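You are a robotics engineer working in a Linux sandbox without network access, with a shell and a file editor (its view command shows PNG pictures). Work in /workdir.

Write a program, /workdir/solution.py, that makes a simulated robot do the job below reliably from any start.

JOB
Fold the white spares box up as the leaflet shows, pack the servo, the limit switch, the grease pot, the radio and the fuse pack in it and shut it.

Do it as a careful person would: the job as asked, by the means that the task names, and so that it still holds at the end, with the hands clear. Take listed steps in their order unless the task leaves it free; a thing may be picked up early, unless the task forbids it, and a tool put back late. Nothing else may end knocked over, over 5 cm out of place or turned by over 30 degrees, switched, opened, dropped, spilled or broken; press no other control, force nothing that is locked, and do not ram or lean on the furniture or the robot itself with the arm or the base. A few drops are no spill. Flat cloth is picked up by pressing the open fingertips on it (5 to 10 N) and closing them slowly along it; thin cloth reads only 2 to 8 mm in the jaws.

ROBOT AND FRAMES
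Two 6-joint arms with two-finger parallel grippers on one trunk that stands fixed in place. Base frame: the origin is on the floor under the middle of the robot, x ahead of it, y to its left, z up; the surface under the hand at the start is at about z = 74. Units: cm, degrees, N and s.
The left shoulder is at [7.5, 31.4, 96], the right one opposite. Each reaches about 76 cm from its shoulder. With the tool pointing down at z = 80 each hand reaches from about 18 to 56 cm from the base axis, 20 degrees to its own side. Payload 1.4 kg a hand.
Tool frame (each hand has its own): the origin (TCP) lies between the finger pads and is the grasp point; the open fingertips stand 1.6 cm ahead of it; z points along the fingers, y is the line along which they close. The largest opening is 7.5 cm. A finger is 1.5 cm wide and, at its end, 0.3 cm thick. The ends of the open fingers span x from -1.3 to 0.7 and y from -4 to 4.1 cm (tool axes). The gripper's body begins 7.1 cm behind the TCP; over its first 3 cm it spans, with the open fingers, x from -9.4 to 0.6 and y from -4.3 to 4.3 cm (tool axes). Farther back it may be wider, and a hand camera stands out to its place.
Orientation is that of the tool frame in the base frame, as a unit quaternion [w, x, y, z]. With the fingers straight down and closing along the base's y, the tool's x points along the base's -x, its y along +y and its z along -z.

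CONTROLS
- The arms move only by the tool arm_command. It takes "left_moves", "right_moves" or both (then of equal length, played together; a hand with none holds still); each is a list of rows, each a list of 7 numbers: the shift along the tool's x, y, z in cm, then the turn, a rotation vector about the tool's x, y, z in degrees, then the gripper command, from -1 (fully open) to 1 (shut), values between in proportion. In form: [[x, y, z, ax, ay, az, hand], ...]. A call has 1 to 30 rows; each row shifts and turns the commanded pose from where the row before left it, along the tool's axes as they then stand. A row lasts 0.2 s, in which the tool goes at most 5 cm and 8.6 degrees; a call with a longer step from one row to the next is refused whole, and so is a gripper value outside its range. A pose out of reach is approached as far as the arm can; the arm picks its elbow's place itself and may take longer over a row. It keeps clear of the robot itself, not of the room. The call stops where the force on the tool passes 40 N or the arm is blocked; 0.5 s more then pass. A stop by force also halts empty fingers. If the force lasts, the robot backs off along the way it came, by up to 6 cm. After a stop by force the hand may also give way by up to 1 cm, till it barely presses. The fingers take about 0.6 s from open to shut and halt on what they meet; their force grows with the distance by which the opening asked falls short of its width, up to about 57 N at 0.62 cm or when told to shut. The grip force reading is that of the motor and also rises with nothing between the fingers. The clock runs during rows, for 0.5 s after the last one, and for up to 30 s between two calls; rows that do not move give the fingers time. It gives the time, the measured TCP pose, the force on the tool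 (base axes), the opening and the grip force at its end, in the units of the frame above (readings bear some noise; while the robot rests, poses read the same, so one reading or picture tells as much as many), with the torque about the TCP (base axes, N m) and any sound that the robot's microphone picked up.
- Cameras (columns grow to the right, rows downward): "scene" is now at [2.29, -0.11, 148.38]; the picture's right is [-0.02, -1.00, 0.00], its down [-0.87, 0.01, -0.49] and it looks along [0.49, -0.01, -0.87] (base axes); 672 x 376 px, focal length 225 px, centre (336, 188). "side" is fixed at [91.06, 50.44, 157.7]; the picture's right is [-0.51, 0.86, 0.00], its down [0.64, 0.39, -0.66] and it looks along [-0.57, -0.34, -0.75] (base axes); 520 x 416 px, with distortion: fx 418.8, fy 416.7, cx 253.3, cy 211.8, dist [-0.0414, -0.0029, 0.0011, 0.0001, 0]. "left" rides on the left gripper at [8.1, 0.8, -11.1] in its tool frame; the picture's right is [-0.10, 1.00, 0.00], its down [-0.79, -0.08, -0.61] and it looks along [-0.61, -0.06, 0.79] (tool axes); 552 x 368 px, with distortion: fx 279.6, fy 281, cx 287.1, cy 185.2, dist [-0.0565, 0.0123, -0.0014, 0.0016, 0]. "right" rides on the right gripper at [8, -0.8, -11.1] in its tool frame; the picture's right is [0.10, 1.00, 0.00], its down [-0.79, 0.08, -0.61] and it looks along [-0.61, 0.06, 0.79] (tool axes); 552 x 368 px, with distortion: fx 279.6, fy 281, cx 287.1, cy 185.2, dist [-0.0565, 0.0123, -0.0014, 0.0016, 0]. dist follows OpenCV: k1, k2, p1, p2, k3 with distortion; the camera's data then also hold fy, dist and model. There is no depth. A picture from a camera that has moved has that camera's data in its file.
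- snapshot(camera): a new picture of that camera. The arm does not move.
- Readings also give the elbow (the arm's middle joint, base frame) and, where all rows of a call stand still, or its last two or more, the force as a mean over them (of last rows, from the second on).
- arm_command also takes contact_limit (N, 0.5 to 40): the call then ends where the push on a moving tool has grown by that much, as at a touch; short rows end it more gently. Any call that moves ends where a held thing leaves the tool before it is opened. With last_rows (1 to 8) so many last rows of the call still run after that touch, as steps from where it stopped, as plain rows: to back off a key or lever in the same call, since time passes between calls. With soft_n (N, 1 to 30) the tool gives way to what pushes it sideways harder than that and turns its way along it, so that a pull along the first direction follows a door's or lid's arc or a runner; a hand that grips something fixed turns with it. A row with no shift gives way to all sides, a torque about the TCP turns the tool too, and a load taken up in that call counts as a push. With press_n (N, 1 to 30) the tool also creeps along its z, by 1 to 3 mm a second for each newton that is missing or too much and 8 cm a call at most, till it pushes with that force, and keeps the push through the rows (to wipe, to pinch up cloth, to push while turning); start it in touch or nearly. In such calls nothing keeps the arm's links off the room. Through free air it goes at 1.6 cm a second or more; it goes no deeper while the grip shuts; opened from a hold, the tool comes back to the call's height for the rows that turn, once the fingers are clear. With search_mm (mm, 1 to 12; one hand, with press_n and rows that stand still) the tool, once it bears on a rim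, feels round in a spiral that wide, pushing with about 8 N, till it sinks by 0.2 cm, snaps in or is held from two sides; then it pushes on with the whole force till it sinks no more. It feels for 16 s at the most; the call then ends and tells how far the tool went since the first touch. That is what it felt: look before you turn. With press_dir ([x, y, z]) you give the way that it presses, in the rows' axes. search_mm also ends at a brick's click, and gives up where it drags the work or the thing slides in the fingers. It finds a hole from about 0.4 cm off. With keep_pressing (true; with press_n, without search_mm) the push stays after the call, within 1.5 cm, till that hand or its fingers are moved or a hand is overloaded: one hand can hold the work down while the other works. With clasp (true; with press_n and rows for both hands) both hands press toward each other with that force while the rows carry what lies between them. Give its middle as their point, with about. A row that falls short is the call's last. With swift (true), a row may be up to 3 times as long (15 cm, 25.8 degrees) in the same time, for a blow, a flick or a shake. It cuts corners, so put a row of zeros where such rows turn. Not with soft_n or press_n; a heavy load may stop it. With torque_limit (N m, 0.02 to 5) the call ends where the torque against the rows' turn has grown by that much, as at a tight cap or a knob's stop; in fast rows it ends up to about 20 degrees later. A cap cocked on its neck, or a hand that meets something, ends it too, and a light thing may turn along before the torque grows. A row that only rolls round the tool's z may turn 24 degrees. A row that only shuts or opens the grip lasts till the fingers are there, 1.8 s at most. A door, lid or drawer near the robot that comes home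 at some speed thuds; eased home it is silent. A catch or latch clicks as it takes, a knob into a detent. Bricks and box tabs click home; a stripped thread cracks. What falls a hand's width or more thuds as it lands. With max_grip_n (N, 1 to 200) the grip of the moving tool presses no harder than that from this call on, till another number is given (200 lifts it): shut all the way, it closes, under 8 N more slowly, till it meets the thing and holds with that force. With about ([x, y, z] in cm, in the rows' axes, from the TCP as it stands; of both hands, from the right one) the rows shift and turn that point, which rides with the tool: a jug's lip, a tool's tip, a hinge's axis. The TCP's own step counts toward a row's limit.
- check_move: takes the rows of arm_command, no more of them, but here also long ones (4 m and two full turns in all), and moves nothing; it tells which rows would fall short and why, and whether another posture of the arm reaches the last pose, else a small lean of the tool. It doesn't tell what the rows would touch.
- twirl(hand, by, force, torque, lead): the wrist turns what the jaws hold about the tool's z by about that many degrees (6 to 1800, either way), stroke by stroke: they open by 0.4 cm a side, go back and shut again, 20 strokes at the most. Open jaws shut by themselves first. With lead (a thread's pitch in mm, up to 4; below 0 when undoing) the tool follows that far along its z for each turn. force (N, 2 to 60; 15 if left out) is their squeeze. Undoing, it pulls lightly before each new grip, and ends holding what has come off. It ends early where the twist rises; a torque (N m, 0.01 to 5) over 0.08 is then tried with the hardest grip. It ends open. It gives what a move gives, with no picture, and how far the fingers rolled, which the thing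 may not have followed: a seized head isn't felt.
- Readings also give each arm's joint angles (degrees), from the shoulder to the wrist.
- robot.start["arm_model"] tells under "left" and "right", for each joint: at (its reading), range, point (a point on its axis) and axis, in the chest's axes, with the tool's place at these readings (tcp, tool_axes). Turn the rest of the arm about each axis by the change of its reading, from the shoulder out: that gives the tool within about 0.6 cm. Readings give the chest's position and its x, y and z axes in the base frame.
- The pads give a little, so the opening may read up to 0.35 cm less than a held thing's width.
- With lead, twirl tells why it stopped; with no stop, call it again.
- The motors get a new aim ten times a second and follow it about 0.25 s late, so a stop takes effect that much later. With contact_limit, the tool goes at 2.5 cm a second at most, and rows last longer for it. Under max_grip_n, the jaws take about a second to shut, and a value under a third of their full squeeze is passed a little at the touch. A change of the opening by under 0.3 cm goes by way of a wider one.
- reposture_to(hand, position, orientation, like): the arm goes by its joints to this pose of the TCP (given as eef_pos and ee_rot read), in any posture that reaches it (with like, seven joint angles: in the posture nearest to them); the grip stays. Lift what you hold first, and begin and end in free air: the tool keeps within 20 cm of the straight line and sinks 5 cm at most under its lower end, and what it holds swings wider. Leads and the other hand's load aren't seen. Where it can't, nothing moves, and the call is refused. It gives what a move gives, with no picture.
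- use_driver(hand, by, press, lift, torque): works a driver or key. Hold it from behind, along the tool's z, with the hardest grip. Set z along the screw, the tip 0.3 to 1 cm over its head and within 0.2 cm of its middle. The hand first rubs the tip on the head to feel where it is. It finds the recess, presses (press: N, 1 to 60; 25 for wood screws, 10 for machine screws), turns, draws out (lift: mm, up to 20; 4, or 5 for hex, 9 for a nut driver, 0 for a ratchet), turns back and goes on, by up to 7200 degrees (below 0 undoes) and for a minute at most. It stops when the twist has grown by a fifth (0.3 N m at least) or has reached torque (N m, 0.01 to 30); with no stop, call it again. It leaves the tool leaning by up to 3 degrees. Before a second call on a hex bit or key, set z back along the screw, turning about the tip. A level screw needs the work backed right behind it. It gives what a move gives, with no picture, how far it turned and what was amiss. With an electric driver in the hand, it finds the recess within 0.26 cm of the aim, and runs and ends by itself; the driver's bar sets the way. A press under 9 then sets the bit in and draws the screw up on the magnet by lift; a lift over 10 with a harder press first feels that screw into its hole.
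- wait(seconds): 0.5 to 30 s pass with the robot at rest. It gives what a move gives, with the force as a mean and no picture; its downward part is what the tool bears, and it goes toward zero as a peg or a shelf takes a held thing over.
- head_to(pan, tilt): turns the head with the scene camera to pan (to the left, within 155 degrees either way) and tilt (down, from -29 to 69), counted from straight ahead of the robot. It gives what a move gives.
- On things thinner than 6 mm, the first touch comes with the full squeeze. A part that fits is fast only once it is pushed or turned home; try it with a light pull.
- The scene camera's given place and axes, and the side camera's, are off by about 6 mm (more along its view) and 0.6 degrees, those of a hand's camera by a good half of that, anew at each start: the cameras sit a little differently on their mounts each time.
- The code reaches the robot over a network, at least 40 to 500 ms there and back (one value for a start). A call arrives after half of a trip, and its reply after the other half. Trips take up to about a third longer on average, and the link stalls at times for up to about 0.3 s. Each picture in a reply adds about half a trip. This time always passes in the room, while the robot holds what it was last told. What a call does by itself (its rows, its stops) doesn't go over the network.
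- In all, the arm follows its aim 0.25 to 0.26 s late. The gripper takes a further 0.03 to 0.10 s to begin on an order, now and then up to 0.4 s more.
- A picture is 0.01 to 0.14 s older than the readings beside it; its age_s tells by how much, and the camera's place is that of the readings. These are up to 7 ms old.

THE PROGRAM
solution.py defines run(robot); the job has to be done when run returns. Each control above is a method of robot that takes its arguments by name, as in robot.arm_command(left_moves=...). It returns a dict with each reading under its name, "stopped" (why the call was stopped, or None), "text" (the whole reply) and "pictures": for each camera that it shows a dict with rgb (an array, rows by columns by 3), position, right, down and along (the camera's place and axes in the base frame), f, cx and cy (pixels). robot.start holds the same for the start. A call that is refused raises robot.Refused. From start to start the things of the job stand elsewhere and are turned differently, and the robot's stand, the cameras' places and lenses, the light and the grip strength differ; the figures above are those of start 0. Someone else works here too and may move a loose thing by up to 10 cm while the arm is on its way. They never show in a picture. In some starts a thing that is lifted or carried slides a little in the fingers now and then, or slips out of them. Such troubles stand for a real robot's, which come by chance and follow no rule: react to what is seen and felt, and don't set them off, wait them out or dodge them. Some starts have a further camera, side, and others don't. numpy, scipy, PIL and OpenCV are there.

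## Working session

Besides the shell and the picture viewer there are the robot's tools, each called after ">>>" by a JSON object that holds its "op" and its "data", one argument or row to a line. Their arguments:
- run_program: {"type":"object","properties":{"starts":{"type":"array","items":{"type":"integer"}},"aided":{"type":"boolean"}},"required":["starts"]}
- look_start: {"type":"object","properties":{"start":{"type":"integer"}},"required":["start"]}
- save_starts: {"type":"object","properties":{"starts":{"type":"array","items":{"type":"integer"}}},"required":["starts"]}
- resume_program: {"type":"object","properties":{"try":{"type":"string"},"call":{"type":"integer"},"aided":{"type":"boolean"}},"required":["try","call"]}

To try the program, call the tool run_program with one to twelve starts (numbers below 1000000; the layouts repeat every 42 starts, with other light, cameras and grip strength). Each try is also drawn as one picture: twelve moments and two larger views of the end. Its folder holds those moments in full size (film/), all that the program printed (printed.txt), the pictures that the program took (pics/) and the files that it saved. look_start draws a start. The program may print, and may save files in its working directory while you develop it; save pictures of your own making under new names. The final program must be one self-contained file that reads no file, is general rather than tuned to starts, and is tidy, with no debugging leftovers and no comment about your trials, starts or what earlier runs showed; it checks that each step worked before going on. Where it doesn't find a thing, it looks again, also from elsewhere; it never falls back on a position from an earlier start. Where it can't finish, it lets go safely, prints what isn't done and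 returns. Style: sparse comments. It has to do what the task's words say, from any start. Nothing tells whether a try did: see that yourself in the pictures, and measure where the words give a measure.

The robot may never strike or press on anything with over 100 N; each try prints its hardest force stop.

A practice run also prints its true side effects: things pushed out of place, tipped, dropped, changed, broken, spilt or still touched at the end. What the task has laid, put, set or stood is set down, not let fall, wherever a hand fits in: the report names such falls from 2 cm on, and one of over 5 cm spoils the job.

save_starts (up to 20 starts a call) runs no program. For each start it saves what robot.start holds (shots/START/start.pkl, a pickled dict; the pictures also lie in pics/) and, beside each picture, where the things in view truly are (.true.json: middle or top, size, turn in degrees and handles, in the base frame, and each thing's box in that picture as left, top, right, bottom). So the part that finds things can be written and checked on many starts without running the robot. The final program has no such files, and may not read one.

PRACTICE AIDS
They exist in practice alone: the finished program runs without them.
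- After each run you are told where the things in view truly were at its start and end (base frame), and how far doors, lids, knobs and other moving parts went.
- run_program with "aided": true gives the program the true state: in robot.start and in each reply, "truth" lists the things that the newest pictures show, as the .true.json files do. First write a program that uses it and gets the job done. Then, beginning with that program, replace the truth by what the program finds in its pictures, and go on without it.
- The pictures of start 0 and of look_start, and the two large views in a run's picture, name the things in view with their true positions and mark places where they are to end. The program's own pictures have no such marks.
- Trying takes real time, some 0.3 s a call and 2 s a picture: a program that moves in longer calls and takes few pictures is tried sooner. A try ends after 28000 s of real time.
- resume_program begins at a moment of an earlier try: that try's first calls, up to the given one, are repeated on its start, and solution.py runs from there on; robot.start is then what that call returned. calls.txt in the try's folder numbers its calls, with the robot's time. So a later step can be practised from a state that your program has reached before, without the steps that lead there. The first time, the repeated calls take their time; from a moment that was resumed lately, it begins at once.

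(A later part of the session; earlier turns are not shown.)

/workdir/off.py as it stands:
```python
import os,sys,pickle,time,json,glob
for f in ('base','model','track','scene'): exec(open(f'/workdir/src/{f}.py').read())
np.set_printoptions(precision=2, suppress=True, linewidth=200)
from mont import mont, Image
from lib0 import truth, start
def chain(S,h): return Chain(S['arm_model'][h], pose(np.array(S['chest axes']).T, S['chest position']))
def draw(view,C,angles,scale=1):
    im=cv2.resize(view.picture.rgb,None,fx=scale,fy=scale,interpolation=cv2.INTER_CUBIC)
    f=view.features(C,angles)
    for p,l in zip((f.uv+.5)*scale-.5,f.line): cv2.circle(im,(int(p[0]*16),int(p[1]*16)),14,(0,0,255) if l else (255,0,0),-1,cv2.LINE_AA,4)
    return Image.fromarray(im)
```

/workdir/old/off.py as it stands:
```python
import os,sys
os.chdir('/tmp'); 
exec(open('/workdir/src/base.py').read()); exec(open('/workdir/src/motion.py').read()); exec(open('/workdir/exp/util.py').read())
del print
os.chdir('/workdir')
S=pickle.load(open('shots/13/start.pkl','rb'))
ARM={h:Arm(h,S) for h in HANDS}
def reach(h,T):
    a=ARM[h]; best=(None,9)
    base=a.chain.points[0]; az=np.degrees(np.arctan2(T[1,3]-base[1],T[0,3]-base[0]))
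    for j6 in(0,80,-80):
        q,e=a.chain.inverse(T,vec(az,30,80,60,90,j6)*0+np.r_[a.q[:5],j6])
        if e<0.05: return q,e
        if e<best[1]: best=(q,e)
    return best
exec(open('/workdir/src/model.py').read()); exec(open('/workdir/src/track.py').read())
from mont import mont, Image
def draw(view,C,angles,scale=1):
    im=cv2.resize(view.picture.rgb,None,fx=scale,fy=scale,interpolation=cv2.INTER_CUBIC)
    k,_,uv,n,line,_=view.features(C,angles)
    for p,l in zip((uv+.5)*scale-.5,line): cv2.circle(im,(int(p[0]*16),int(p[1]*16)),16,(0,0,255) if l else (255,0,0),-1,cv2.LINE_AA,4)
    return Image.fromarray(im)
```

```bash
cd /workdir; awk '$1>=560 && $1<=568 || $1>=581 && $1<=616' runs/054_start13/trace.txt; python3 lk.py runs/054_start13/look_{559,640,666,676}.pkl
```

```text
560 travel<approach        22,0,-0 |l p1.9,-0.9,3.25 e-0.1,-0.1,0.3 w5.01 g0 F-5,0,1 
561 approach<stand_up      22,0,-0 |l p2.0,-0.9,0.72 e-0.0,-0.1,0.3 w5.01 g0 F-0,-0,2 
562 settle<approach        22,0,-0 |l p2.0,-0.9,0.45 e-0.0,-0.1,0.0 w5.01 g0 F-0,1,3 
563 stand_up<raise_flap    21,0,-0 |l p2.1,-0.8,0.35 e0.1,0.0,-0.1 w2.46 g6 F6,-1,3 
564 stand_up<raise_flap    52,0,-0 |l p-0.5,-0.7,2.48 e-0.5,0.1,-0.4 w0.55 g41 F10,1,1 
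565 stand_up<raise_flap    52,0,-0 
566 let_go<raise_flap      24,0,-0 |l p-0.3,-0.7,2.47 e-0.3,0.1,-0.4 w2.46 g0 F-2,-2,-2 
567 let_go<raise_flap      24,0,-0 |l p0.2,-0.7,6.67 e0.2,0.1,-0.7 w2.46 g0 F2,0,-3 
581 travel<approach        29,0,-0 |l p1.6,-0.8,3.62 e-0.2,0.0,0.3 w4.91 g0 F-1,-1,2 
582 approach<stand_up      29,0,-0 |l p1.6,-0.8,0.80 e-0.2,-0.0,0.4 w4.91 g0 F-1,0,3 
583 settle<approach        29,0,-0 |l p1.7,-0.7,0.25 e-0.2,0.1,-0.2 w4.91 g0 F-7,-1,2 
584 settle<approach        29,0,-0 |l p2.0,-0.8,0.38 e0.2,0.0,-0.0 w4.91 g0 F-8,0,2 
585 settle<approach        29,0,-0 |l p2.0,-0.8,0.40 e0.2,0.0,-0.0 w4.91 g0 F2,-0,0 
586 stand_up<raise_flap    32,0,-0 |l p1.9,-0.8,0.50 e0.1,0.0,0.1 w2.43 g10 F5,-0,4 
587 stand_up<raise_flap    65,0,-0 |l p-0.4,-0.8,2.21 e-0.4,0.0,-0.2 w0.75 g18 F3,0,-1 
588 stand_up<raise_flap    86,0,-0 |l p-1.2,-0.7,2.55 e-1.2,0.1,0.1 w0.20 g53 F0,0,4 
589 bend<raise_flap        121,0,-0 |l p-1.3,-0.5,2.08 e-0.1,0.3,-0.0 w0.17 g53 F-1,-1,7 
590 bend<raise_flap        122,0,-0 |l p-1.1,-0.6,2.12 e0.1,0.2,0.0 w0.17 g53 F-3,-2,7 
591 bend<raise_flap        85,0,-0 |l p2.1,-0.6,2.52 e1.7,0.2,0.1 w0.17 g53 F-6,-1,4 
592 let_go<bend            71,0,-0 |l p1.5,-0.5,2.55 e1.1,0.3,0.1 w2.51 g0 F6,-0,-0 
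593 let_go<bend            71,0,-0 |l p0.7,-0.7,6.46 e0.3,0.1,-0.4 w2.51 g0 F2,0,-3 
596 travel<approach        71,0,-0 |l p-0.3,-0.6,6.19 e-0.2,0.2,0.3 w6.97 g0 F-1,0,2 
597 approach<crease        71,0,-0 |l p-0.3,-0.8,1.18 e-0.2,0.0,0.3 w6.97 g0 F-0,-0,3 
598 settle<approach        71,0,-0 |l p-0.2,-0.7,0.79 e-0.1,0.1,-0.1 w6.97 g0 F-7,-1,2 
599 crease<raise_flap      71,-0,0 |l p-2.3,-0.8,0.54 e0.0,-0.0,-0.3 w6.97 g1 F7,-1,-2 
600 press<crease           71,0,-0 |l p-2.2,-0.8,0.25 e0.1,-0.0,0.0 w6.97 g0 F1,1,2 
601 press<crease           71,0,-0 |l p-2.6,-0.9,-0.45 e-0.3,-0.1,-0.2 w7.01 g0 F2,-2,23 
602 crease<raise_flap      75,0,-0 |l p-2.7,-1.0,-0.30 e-0.4,-0.2,-0.4 w7.00 g0 F3,-2,24 
603 crease<raise_flap      81,0,-0 |l p-2.7,-1.0,0.03 e-0.3,-0.2,-0.4 w6.82 g0 F1,-2,24 
604 crease<raise_flap      86,0,-0 |l p-2.9,-1.0,0.29 e-0.3,-0.2,-0.4 w6.70 g0 F-1,-2,26 
605 crease<raise_flap      93,0,-0 |l p-3.0,-1.0,0.68 e-0.2,-0.2,-0.4 w6.47 g0 F-2,-3,24 
606 crease<raise_flap      95,0,-0 |l p-3.0,-1.0,1.01 e0.0,-0.2,-0.4 w6.19 g0 F-2,-2,20 
607 crease<raise_flap      103,0,-0 |l p-3.3,-1.0,0.96 e0.1,-0.2,-0.4 w5.63 g0 F-3,-2,22 
608 crease<raise_flap      110,0,-0 |l p-3.4,-1.1,0.90 e0.2,-0.3,-0.4 w5.02 g0 F-2,-2,20 
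609 crease<raise_flap      117,0,-0 |l p-3.6,-1.1,0.79 e0.3,-0.3,-0.3 w4.43 g0 F-1,-1,16 
610 crease<raise_flap      122,0,-0 |l p-3.7,-1.1,0.58 e0.4,-0.3,-0.2 w3.96 g0 F-8,-3,23 
611 crease<raise_flap      132,0,-0 |l p-3.7,-1.1,0.38 e0.6,-0.3,-0.2 w3.46 g1 F-7,-2,22 
612 crease<raise_flap      137,0,-0 |l p-3.3,-1.3,0.17 e1.1,-0.5,-0.2 w2.94 g1 F-2,1,18 
613 crease<raise_flap      137,0,-0 |l p-3.3,-1.3,0.17 e1.1,-0.5,-0.2 w2.94 g2 F1,-0,16 
614 crease<raise_flap      80,0,-0 |l p-1.2,-1.2,-0.34 e1.1,-0.4,-0.3 w6.91 g0 F2,-1,23 
615 lift_off<crease        80,0,-0 |l p-1.9,-1.0,5.80 e0.4,-0.2,-0.6 w6.95 g0 F1,0,-4 
```

View /workdir/v/a.png

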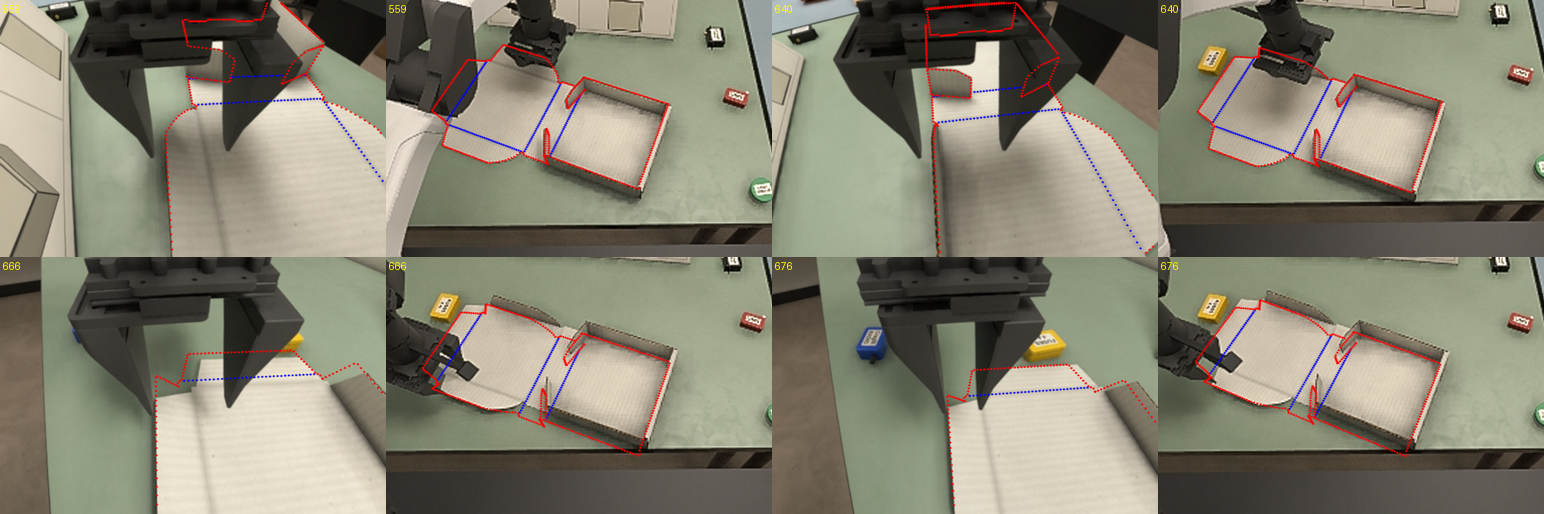

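```bash
cd /workdir && ls && wc -l src/*.py exp/h.py && cat b2 lg && ls runs | tail -15
```

```text
__pycache__
b
b2
exp
fit0.py
lg
lib0.py
lk.py
mont.py
off.py
old
pics
pl.py
runs
shots
show
solution.py
src
start0
v
  194 src/base.py
   82 src/bench.py
   81 src/calib.py
  340 src/folds.py
  109 src/model.py
  266 src/motion.py
  120 src/plan.py
   53 src/scene.py
  179 src/track.py
  103 exp/h.py
 1527 total
#!/bin/bash
cd /workdir; ./b src/{base,model,track,scene,motion,calib,bench,plan,folds}.py $(ls src/items.py src/job.py 2>/dev/null) exp/h.py "$@"
#!/bin/bash
# latest log without the box-body angles
d=${1:-$(ls -d /workdir/runs/* | sort | tail -1)}; echo $d
sed -E 's/(front|roll|side[+-]|(front|back) ear[+-])=[-0-9]+\/[-0-9]+\?? //g' $d/log.txt | cut -c1-${W:-330}; grep -A30 Traceback $d/printed.txt | tail -12
040_start13
041_start13
042_start13
043_start13
044_start13
045_start13
046_start13
047_start13
048_start13
049_start13
050_start13
051_start13
052_start13
053_start13
054_start13
```

```bash
cd /workdir && cat src/base.py src/model.py src/track.py
```

```text
"""Folds the white spares box from its flat blank, packs five parts in it and shuts it."""
import functools
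import itertools
import re

import cv2
import numpy as np
from scipy import ndimage
from scipy.optimize import least_squares
from scipy.spatial.transform import Rotation

HANDS = ('left', 'right')
TABLE = 74.0
DOWN = np.diag([-1.0, 1.0, -1.0])


class Trouble(Exception):
    """A step that could not be done."""


def vec(*a):
    return np.array(a, float)


def unit(v):
    return np.asarray(v, float) / np.linalg.norm(v)


def cos(degrees):
    return np.cos(np.radians(degrees))


def sin(degrees):
    return np.sin(np.radians(degrees))


def bearing(y, x):
    return np.degrees(np.arctan2(y, x))


def wrap(degrees, period=360):
    return (degrees + period / 2) % period - period / 2


def rot(v):
    """The matrix of a rotation vector in degrees."""
    return cv2.Rodrigues(np.radians(np.asarray(v, float)))[0]


def unrot(R):
    return np.degrees(Rotation.from_matrix(R).as_rotvec())


def pose(R=None, p=(0, 0, 0)):
    T = np.eye(4)
    if R is not None:
        T[:3, :3] = R
    T[:3, 3] = p
    return T


def shift(x, y, z):
    return pose(None, (x, y, z))


def planar(x, y, yaw, z=0.0):
    return pose(rot((0, 0, yaw)), (x, y, z))


def yaw_of(T):
    return bearing(T[1, 0], T[0, 0])


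def nudge(x):
    return pose(rot(x[:3]), x[3:6])


def inv(T):
    return pose(T[:3, :3].T, -T[:3, :3].T @ T[:3, 3])


def apply(T, X):
    return np.asarray(X, float) @ T[:3, :3].T + T[:3, 3]


def turn_about(point, v):
    R = rot(v)
    return pose(R, np.asarray(point, float) - R @ point)


def blend(A, B, s):
    return pose(A[:3, :3] @ rot(s * unrot(A[:3, :3].T @ B[:3, :3])), A[:3, 3] + s * (B[:3, 3] - A[:3, 3]))


def apart(A, B):
    """The distance and the angle between two poses."""
    return np.linalg.norm(B[:3, 3] - A[:3, 3]), np.linalg.norm(unrot(A[:3, :3].T @ B[:3, :3]))


class Chain:
    """The kinematics of an arm: an upright joint, three parallel ones and a two-joint wrist."""

    def __init__(self, model, chest):
        self.used = [i for i, a in enumerate(model['axis']) if np.linalg.norm(a) > 0.5]
        self.at = np.array(model['at'], float)[self.used]
        self.lo, self.hi = np.array(model['range'], float)[self.used].T
        self.points = apply(chest, np.array(model['point'])[self.used])
        self.axes = np.array([chest[:3, :3] @ unit(model['axis'][i]) for i in self.used])
        self.tool = chest @ pose(Rotation.from_matrix(np.array(model['tool_axes']).T).as_matrix(), model['tcp'])
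        normal, bend, roll = self.axes[[1, 4, 5]]
        self.square = self.at.copy()
        self.square[4] += wrap(bearing(-normal @ roll, normal @ np.cross(bend, roll)), 180)
        T, points, axes = self.frames(self.square)
        wrist = points[5] + axes[5] * ((points[4] - points[5]) @ axes[5])
        self.wrist = apply(inv(T), wrist)
        self.heading = bearing(-axes[1][0], axes[1][1])
        back = rot((0, 0, -self.heading))
        self.plane = [complex(*(back @ (p - points[0]))[[0, 2]]) for p in (*points[1:4], wrist)]
        self.basis = Rotation.from_matrix(back @ np.array([axes[1], axes[4], np.cross(axes[1], axes[4])]).T).as_matrix()
        self.roll_sign = np.sign(axes[5] @ np.cross(axes[1], axes[4]))
        self.rest = (back @ T[:3, :3]).T @ self.basis

    def frames(self, q):
        T, points, axes = np.eye(4), [], []
        for p, a, d in zip(self.points, self.axes, q - self.at):
            points.append(apply(T, p))
            axes.append(T[:3, :3] @ a)
            T = T @ turn_about(p, a * d)
        return T @ self.tool, np.array(points), np.array(axes)

    def forward(self, q):
        return self.frames(q)[0]

    def inverse(self, T):
        """Joint angles for an array of tool poses, and the room in degrees that is left to the nearest limit."""
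        R = T[..., :3, :3]
        W = T[..., :3, 3] + R @ self.wrist - self.points[0]
        heading = bearing(W[..., 1], W[..., 0])
        c, s = cos(heading)[..., None], sin(heading)[..., None]
        M = np.stack([c * R[..., 0, :] + s * R[..., 1, :], c * R[..., 1, :] - s * R[..., 0, :], R[..., 2, :]], -2)
        M = self.basis.T @ M @ self.rest
        pitch = bearing(-M[..., 1, 2], M[..., 2, 2])
        bend = np.degrees(np.arcsin(np.clip(M[..., 0, 2], -1, 1)))
        roll = bearing(-M[..., 0, 1], M[..., 0, 0]) * self.roll_sign
        shoulder, elbow, hand, wrist = self.plane
        span = np.hypot(W[..., 0], W[..., 1]) + 1j * W[..., 2] - shoulder
        span = span - (wrist - hand) * np.exp(-1j * np.radians(pitch))
        a, b, d = abs(elbow - shoulder), abs(hand - elbow), np.abs(span)
        upper = np.angle(span) + np.arccos(np.clip((a * a + d * d - b * b) / (2 * a * d), -1, 1))
        lower = np.angle(span - a * np.exp(1j * upper))
        first = wrap(np.degrees(np.angle(elbow - shoulder) - upper))
        second = wrap(np.degrees(np.angle(hand - elbow) - lower))
        turn = wrap(heading - self.heading) * np.sign(self.axes[0][2])
        q = wrap(self.square + np.stack([turn, first, second - first, pitch - second, bend, roll], -1))
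        return q, np.minimum(np.minimum(q - self.lo, self.hi - q).min(-1), 5 * (a + b - 0.6 - d))


class Picture:
    def __init__(self, data):
        self.rgb = np.asarray(data['rgb'])
        self.K = np.array([[data['f'], 0, data['cx']], [0, data.get('fy', data['f']), data['cy']], [0, 0, 1.0]])
        self.dist = np.array(data.get('dist', np.zeros(5)), float)
        R = Rotation.from_matrix(np.array([data['right'], data['down'], data['along']]).T).as_matrix()
        self.given = pose(R, data['position'])
        self.T = self.given
        self.balls = []

    def pixels(self, C):
        """The pixels of points in the camera's frame."""
        z = np.maximum(C[..., 2], 0.5)
        x, y = C[..., 0] / z, C[..., 1] / z
        k1, k2, p1, p2 = self.dist[:4]
        r = np.minimum(x * x + y * y, 2.5)
        g = 1 + r * (k1 + k2 * r)
        u = x * g + 2 * p1 * x * y + p2 * (r + 2 * x * x)
        v = y * g + 2 * p2 * x * y + p1 * (r + 2 * y * y)
        return np.stack([self.K[0, 0] * u + self.K[0, 2], self.K[1, 1] * v + self.K[1, 2]], -1)

    def project(self, X, T=None):
        return self.pixels(apply(inv(self.T if T is None else T), X))

    def on_plane(self, uv, z):
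        n = cv2.undistortPoints(np.array(uv, float).reshape(-1, 1, 2), self.K, self.dist).reshape(-1, 2)
        d = np.c_[n, np.ones(len(n))] @ self.T[:3, :3].T
        return self.T[:3, 3] + d * ((z - self.T[2, 3]) / np.minimum(d[:, 2], -1e-3))[:, None]

    def from_above(self, xs, ys, z):
        """The level plane at height z on a grid (rows along x, columns along y), and where it is in view."""
        X = np.stack([*np.meshgrid(xs, ys, indexing='ij'), np.full((len(xs), len(ys)), z)], -1)
        C = apply(inv(self.T), X)
        uv = self.pixels(C).astype(np.float32)
        h, w = self.rgb.shape[:2]
        seen = (C[..., 2] > 1) & (uv > 0).all(-1) & (uv < (w - 1, h - 1)).all(-1)
        return cv2.remap(self.rgb, uv, None, cv2.INTER_LINEAR).astype(np.float32), seen


CARD = 0.28
WALL = 4.92
SIDES = {'+': 1, '-': -1}


def both(points):
    return points + [(-u, v) for u, v in points[::-1]]


def blank_panels():
    """For each panel of the flat blank: its parent, the middle of its crease, the way outward and its outline.

    The box frame lies on the table under the middle of the floor, with v toward the lid and u across.
    """
    panels = {
        'floor': (None, (0, 0), (0, 1), both([(8.65, -9.15), (8.65, 9.15)])),
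        'front': ('floor', (0, -9.15), (0, -1), both([(8.65, -9.15), (8.65, -14.07)])),
        'roll': ('front', (0, -14.07), (0, -1), both([(8.3, -14.07), (8.3, -14.75)])),
        'inner': ('roll', (0, -14.75), (0, -1),
                  both([(8.3, -14.75), (8.3, -19.3), (6.5, -19.3), (6.3, -19.6), (3.1, -19.6), (2.9, -19.3)])),
        'back': ('floor', (0, 9.15), (0, 1), both([(8.65, 9.15), (8.65, 14.04)])),
        'lid': ('back', (0, 14.04), (0, 1), both([(8.2, 14.04), (8.2, 31.35)])),
        'flap': ('lid', (0, 31.35), (0, 1), both([(7.8, 31.35), (6.7, 35.4)]))}
    for c, s in SIDES.items():
        for name, parent, crease, out, outline in (
                ('side', 'floor', (8.65, 0), (1, 0), [(8.65, -8.8), (13.57, -8.8), (13.57, 8.8), (8.65, 8.8)]),
                ('front ear', 'side' + c, (11.1, -8.8), (0, -1),
                 [(8.9, -8.8), (13.3, -8.8), (13.3, -12.8), (12.3, -14.7), (8.9, -14.7)]),
                ('back ear', 'side' + c, (11.1, 8.8), (0, 1),
                 [(8.9, 8.8), (13.3, 8.8), (13.3, 12.5), (12.3, 14.4), (8.9, 14.4)]),
                ('wing', 'lid', (8.2, 23), (1, 0),
                 [(8.2, 14.65), (9.4, 15.15), (10.6, 16.3), (11.6, 17.7), (12.4, 19.2), (12.4, 29.2), (8.2, 30.65)])):
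            panels[name + c] = (parent, (s * crease[0], crease[1]), (s * out[0], out[1]),
                                [(s * u, v) for u, v in outline])
    return panels


PANELS = blank_panels()
NAMES = list(PANELS)
HINGES = [name for name in NAMES if name not in ('floor', 'inner')]
SLOTS = [[(s * 2.85, -8.62), (s * 6.55, -8.62), (s * 6.55, -8.17), (s * 2.85, -8.17)] for s in (1, -1)]


def panel_poses(angles):
    """Where each panel's flat coordinates lie in the box frame. The roll-over's two creases share its angle."""
    poses = {'floor': np.eye(4)}
    for name in NAMES[1:]:
        parent, crease, (a, b), _ = PANELS[name]
        angle = angles.get('roll', 0) / 2 if name in ('roll', 'inner') else angles.get(name, 0)
        poses[name] = poses[parent] @ turn_about(vec(*crease, CARD / 2), vec(b, -a, 0) * angle)
    return np.array([poses[n] for n in NAMES])


def family(name):
    return [name] + [m for n in NAMES if PANELS[n][0] == name for m in family(n)]


def rim_points(step=0.45):
    """Points along all outlines: panel, place, way outward and the panel beyond (-1 at a cut edge)."""
    outlines = [np.array(PANELS[n][3], np.float32) for n in NAMES]
    found = []
    for i, outline, hole in [(i, o, False) for i, o in enumerate(outlines)] + [(0, np.float32(s), True) for s in SLOTS]:
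        for a, b in zip(outline, np.roll(outline, -1, 0)):
            length = np.linalg.norm(b - a)
            if length < 0.8:
                continue
            out = vec(b[1] - a[1], a[0] - b[0]) / length
            if (cv2.pointPolygonTest(outline, tuple(map(float, (a + b) / 2 + 0.05 * out)), False) > 0) != hole:
                out = -out
            n = max(1, int(length / step))
            for s in (np.arange(n) + 0.5) / n:
                p = a + s * (b - a)
                beyond = [j for j, o in enumerate(outlines)
                          if j != i and cv2.pointPolygonTest(o, tuple(map(float, p + 0.05 * out)), False) > 0]
                found.append((i, (*p, CARD / 2), (*out, 0), beyond[0] if beyond else -1))
    return [np.array(column) for column in zip(*found)]


RIM_PANEL, RIM_PLACE, RIM_OUT, RIM_BEYOND = rim_points()
HULLS = [cv2.convexHull(np.array(PANELS[n][3], np.float32), clockwise=False)[:, 0].astype(float) for n in NAMES]


def hidden(points, owner, eye, poses):
    """Which points of the box frame some panel hides from the eye."""
    result = np.zeros(len(points), bool)
    for i, (T, hull) in enumerate(zip(poses, HULLS)):
        P, E = apply(inv(T), points), apply(inv(T), eye)
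        a, b = P[:, 2] - CARD / 2, E[2] - CARD / 2
        crosses = (a * b < 0) & (owner != i)
        if crosses.any():
            X = P[crosses, :2] + (E[:2] - P[crosses, :2]) * (a / (a - b + 1e-12))[crosses, None]
            along = np.roll(hull, -1, 0) - hull
            along /= np.linalg.norm(along, axis=1)[:, None]
            D = X[:, None] - hull
            result[crosses] |= (along[:, 0] * D[..., 1] - along[:, 1] * D[..., 0] > -0.15).all(1)
    return result


def hinge_frame(name, angles=None):
    """A frame on a panel's crease, fixed to its parent: x is the way outward when flat, z the parent's inner side."""
    parent, crease, (a, b), _ = PANELS[name]
    return panel_poses(angles or {})[NAMES.index(parent)] @ planar(*crease, bearing(b, a)) @ shift(0.34 * (name == 'roll'), 0, 0)


def panel_length(name):
    _, crease, out, outline = PANELS[name]
    return 4.89 if name == 'roll' else float(((np.array(outline) - crease) @ out).max())


class View:
    """A picture, prepared for laying the box's outline on it. doubt is that of its pose, in degrees and cm."""

    def __init__(self, picture, doubt):
        self.picture, self.doubt = picture, doubt
        rgb = picture.rgb.astype(np.float32)
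        grey = 0.5 * rgb.min(2) + 0.5 * rgb.mean(2)
        self.grey = cv2.GaussianBlur(grey, (0, 0), 0.7) / max(np.percentile(grey, 98), 60)
        dark = cv2.morphologyEx((self.grey < 0.36).astype(np.uint8), cv2.MORPH_OPEN, np.ones((9, 9)))
        self.covered = cv2.dilate(dark, np.ones((5, 5))).astype(np.float32)
        for ball in picture.balls:
            depth = apply(inv(picture.T), ball[:3])[2]
            if depth > 12:
                centre = np.clip(picture.project(ball[:3]), -2000, 2000).astype(int)
                cv2.circle(self.covered, tuple(map(int, centre)), int(picture.K[0, 0] * ball[3] / depth), 1.0, -1)

    def features(self, C, angles, among=None):
        return Features(self, C, angles, among)


class Features:
    """The rim points that should show from the camera pose C (box frame), and how they lie in the picture."""

    def __init__(self, view, C, angles, among):
        self.view, picture = view, view.picture
        poses = panel_poses(angles)
        eye = C[:3, 3]
        height = np.einsum('ni,ni->n', eye - poses[:, :3, 3], poses[:, :3, 2]) - CARD / 2
        face = np.sign(height)
        T = poses[RIM_PANEL]
        sight = eye - np.einsum('nij,nj->ni', T[:, :3, :3], RIM_PLACE) - T[:, :3, 3]
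        far = np.linalg.norm(sight, axis=1)
        out = np.einsum('nij,nj->ni', T[:, :3, :3], RIM_OUT)
        grazed = np.abs(height[RIM_PANEL]) < 0.1 * far
        flute = grazed & (RIM_BEYOND < 0) & ((out * sight).sum(1) > 0.4 * far)
        place = RIM_PLACE + np.outer(face[RIM_PANEL] * ~flute, (0, 0, CARD / 2))
        X = np.einsum('nij,nj->ni', T[:, :3, :3], place) + T[:, :3, 3]
        fold = np.einsum('ni,ni->n', T[:, :3, 2], poses[RIM_BEYOND][:, :3, 2])
        edge = (RIM_BEYOND < 0) | (face[RIM_PANEL] != face[RIM_BEYOND]) & (fold < 0.8)
        line = ~edge & (fold > 0.97) & (RIM_BEYOND > RIM_PANEL) & (face[RIM_PANEL] > 0)
        keep = ((edge | line) & ~grazed | flute) & (apply(inv(C), X)[:, 2] > 0.45 * far)
        if among is not None:
            keep &= np.isin(RIM_PANEL, [NAMES.index(n) for n in among])
        uv = picture.project(X, C)
        h, w = view.grey.shape
        k = np.flatnonzero(keep & (uv > 3).all(1) & (uv < (w - 4, h - 4)).all(1))
        k = k[~hidden(X[k], RIM_PANEL[k], eye, poses)]
        self.panel, self.place, self.X, self.uv, self.line = RIM_PANEL[k], place[k], X[k], uv[k], line[k]
        self.flute, self.scale = flute[k], picture.K[0, 0] / far[k]
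        t = picture.project(self.X + 0.05 * np.cross(out[k], T[k, :3, 2]), C) - self.uv
        n = np.c_[-t[:, 1], t[:, 0]] / (np.linalg.norm(t, axis=1)[:, None] + 1e-9)
        self.normal = n * np.where(((picture.project(self.X + 0.05 * out[k], C) - self.uv) * n).sum(1) < 0, -1, 1)[:, None]

    def response(self, offsets):
        """How much each point looks like its edge or crease, at offsets along the normal; nan where covered."""
        if len(self.uv) == 0:
            return np.zeros((0, len(offsets)))

        def sample(image, Q, outside):
            return cv2.remap(image, Q.astype(np.float32), None, cv2.INTER_LINEAR, borderValue=outside)

        Q = self.uv[:, None] + offsets[None, :, None] * self.normal[:, None]
        step = np.select([self.line, self.flute], [np.clip(0.35 * self.scale, 1.5, 6), 0.14 * self.scale + 1.5], 1.3)
        inner, middle, outer = (sample(self.view.grey, Q + s * (self.normal * step[:, None])[:, None], np.nan) for s in (-1, 0, 1))
        dip = np.minimum(inner, outer) - middle
        e = np.select([self.line[:, None], self.flute[:, None]], [3 * dip, dip], inner - outer)
        bright = np.where(self.flute[:, None], np.maximum(inner, outer), inner) > 0.42
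        return np.where(sample(self.view.covered, Q, 1.0) > 0, np.nan, np.where(bright, e, 0))

    def evidence(self, slack=2.0):
        e = self.response(np.linspace(-slack, slack, 5))
        return float((np.clip(e[~np.isnan(e).any(1)].max(1) / 0.12, 0, 1) - 0.35).sum()) if len(e) else 0.0

    def match(self, reach):
        """Keeps the points that have an edge within reach pixels, and notes where it is."""
        offsets = np.arange(-reach, reach + 0.1, 0.5)
        e = self.response(offsets)
        seen = ~np.isnan(e[:, len(offsets) // 2])
        self.expected = np.bincount(self.panel[seen & ~self.line], minlength=len(NAMES))
        e = np.nan_to_num(e)
        j = (np.minimum(e, 0.4) * (1 - 0.5 * np.abs(offsets) / reach)).argmax(1)
        for _ in range(3):
            j = np.clip(j, 1, len(offsets) - 2)
            around = np.take_along_axis(e, j[:, None] + np.arange(-1, 2), 1)
            middle, j = j, j + around.argmax(1) - 1
        bend = np.minimum(around[:, 0] + around[:, 2] - 2 * around[:, 1], -1e-6)
        offset = offsets[middle] + 0.5 * np.clip((around[:, 0] - around[:, 2]) / (2 * bend), -1, 1)
        ok = seen & (around[:, 1] > 0.05) & (j == middle)
        self.goal = (self.uv + offset[:, None] * self.normal)[ok]
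        self.weight = (np.clip(around[:, 1] / 0.2, 0.3, 1) * np.where(self.line, 0.5, 1))[ok]
        self.panel, self.place, self.normal, self.line = self.panel[ok], self.place[ok], self.normal[ok], self.line[ok]
        return self

    def misses(self, C, poses):
        T = poses[self.panel]
        X = np.einsum('nij,nj->ni', T[:, :3, :3], self.place) + T[:, :3, 3]
        return ((self.view.picture.project(X, C) - self.goal) * self.normal).sum(1)


class Fit:
    """The box laid on some views: its pose B, its hinge angles, and how well they agree.

    doubts gives, for the hinges that may change, by how many degrees; slide the same in cm for the box.
    """

    def __init__(self, views, B, angles, doubts=None, slide=2.0, reaches=(8, 5, 3, 3), among=None):
        free = list(doubts or {})
        sigma = np.r_[0.3, 0.3, 3 * slide, slide, slide, 0.05, [doubts[n] for n in free],
                      np.repeat([d for v in views for d in v.doubt], 3)]

        def state(x):
            cameras = [v.picture.T @ nudge(e) for v, e in zip(views, x[6 + len(free):].reshape(-1, 6))]
            return B @ nudge(x), {**angles, **{n: angles[n] + d for n, d in zip(free, x[6:])}}, cameras

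        def misses(x):
            B1, angles1, cameras = state(x)
            poses = panel_poses(angles1)
            return np.concatenate([f.misses(inv(B1) @ C, poses) for f, C in zip(found, cameras)] + [2 * x / sigma])

        x = np.zeros(len(sigma))
        for reach in reaches:
            B1, angles1, cameras = state(x)
            found = [v.features(inv(B1) @ C, angles1, among).match(reach) for v, C in zip(views, cameras)]
            weight = np.concatenate([f.weight for f in found])
            n = len(weight)
            r = r0 = misses(x)
            J = np.array([(misses(x + 0.01 * d) - r0) / 0.01 for d in np.eye(len(x))]).T
            for width in np.geomspace(reach, max(0.25 * reach, 0.8), 5):
                w = np.r_[weight / (1 + (r[:n] / width) ** 2) ** 2, np.ones(len(x))]
                H = J.T @ (J * w[:, None])
                step = -np.linalg.solve(H, J.T @ (w * r0))
                r = r0 + J @ step
            x = x + step
        self.B, self.angles, self.cameras = state(x)
        self.covariance = 4 * np.linalg.inv(H)
        self.spread = dict(zip(free, np.sqrt(np.diag(self.covariance))[6:]))
        good = (np.abs(r[:n]) < 1.3) & ~np.concatenate([f.line for f in found])
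        self.good = np.bincount(np.concatenate([f.panel for f in found])[good], minlength=len(NAMES))
        self.expected = sum(f.expected for f in found)
        self.merit = self.good.sum() - 0.35 * self.expected.sum()

    def share(self, names=NAMES, least=30):
        k = [NAMES.index(n) for n in names]
        return self.good[k].sum() / max(self.expected[k].sum(), least)


def best_offsets(views, B, angles, moves, steps, among=None, count=3):
    """Tries every sum of three small moves of the box, each times its steps; returns the best poses."""
    grid = np.stack(np.meshgrid(*steps, indexing='ij'), -1)
    total = np.zeros(grid.shape[:3])
    for view in views:
        f = view.features(inv(B) @ view.picture.T, angles, among)
        if len(f.uv) < 8:
            continue
        J = np.array([((view.picture.project(apply(m(0.1) @ B, f.X)) - f.uv) * f.normal).sum(1) / 0.1 for m in moves])
        reach = int(min(np.abs(J).T.dot([np.abs(s).max() for s in steps]).max(), 120)) + 2
        e = np.nan_to_num(f.response(np.arange(-reach, reach + 1.0)))
        e = ndimage.maximum_filter1d(np.clip(e / 0.2, 0, 1), 5, axis=1) * np.where(f.line, 0.3, 1)[:, None]
        for i, layer in enumerate(grid):
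            at = np.clip(np.rint(layer @ J).astype(int) + reach, 0, 2 * reach)
            total[i] += e[np.arange(len(e)), at].sum(-1)
    peaks = sorted(map(tuple, np.argwhere(total == ndimage.maximum_filter(total, 5))), key=lambda p: -total[p])
    return [moves[0](grid[p][0]) @ moves[1](grid[p][1]) @ moves[2](grid[p][2]) @ B for p in peaks[:count]]


def slid_poses(views, B, angles, cm, degrees, among):
    moves = [lambda d: shift(d, 0, 0), lambda d: shift(0, d, 0), lambda d: turn_about(B[:3, 3], (0, 0, d))]
    steps = np.linspace(-cm, cm, 21)
    return best_offsets(views, B, angles, moves, [steps, steps, np.linspace(-degrees, degrees, 15)], among)


def best_angle(views, B, angles, name, low, high, among):
    """The angle of one hinge that the panels among bear out best."""
    tried = np.arange(low, high + 1, 2.0)
    merit = [sum(v.features(inv(B) @ v.picture.T, {**angles, name: a}, among).evidence() for v in views)
             for a in tried]
    return tried[np.argmax(ndimage.gaussian_filter1d(merit, 0.7))]
```

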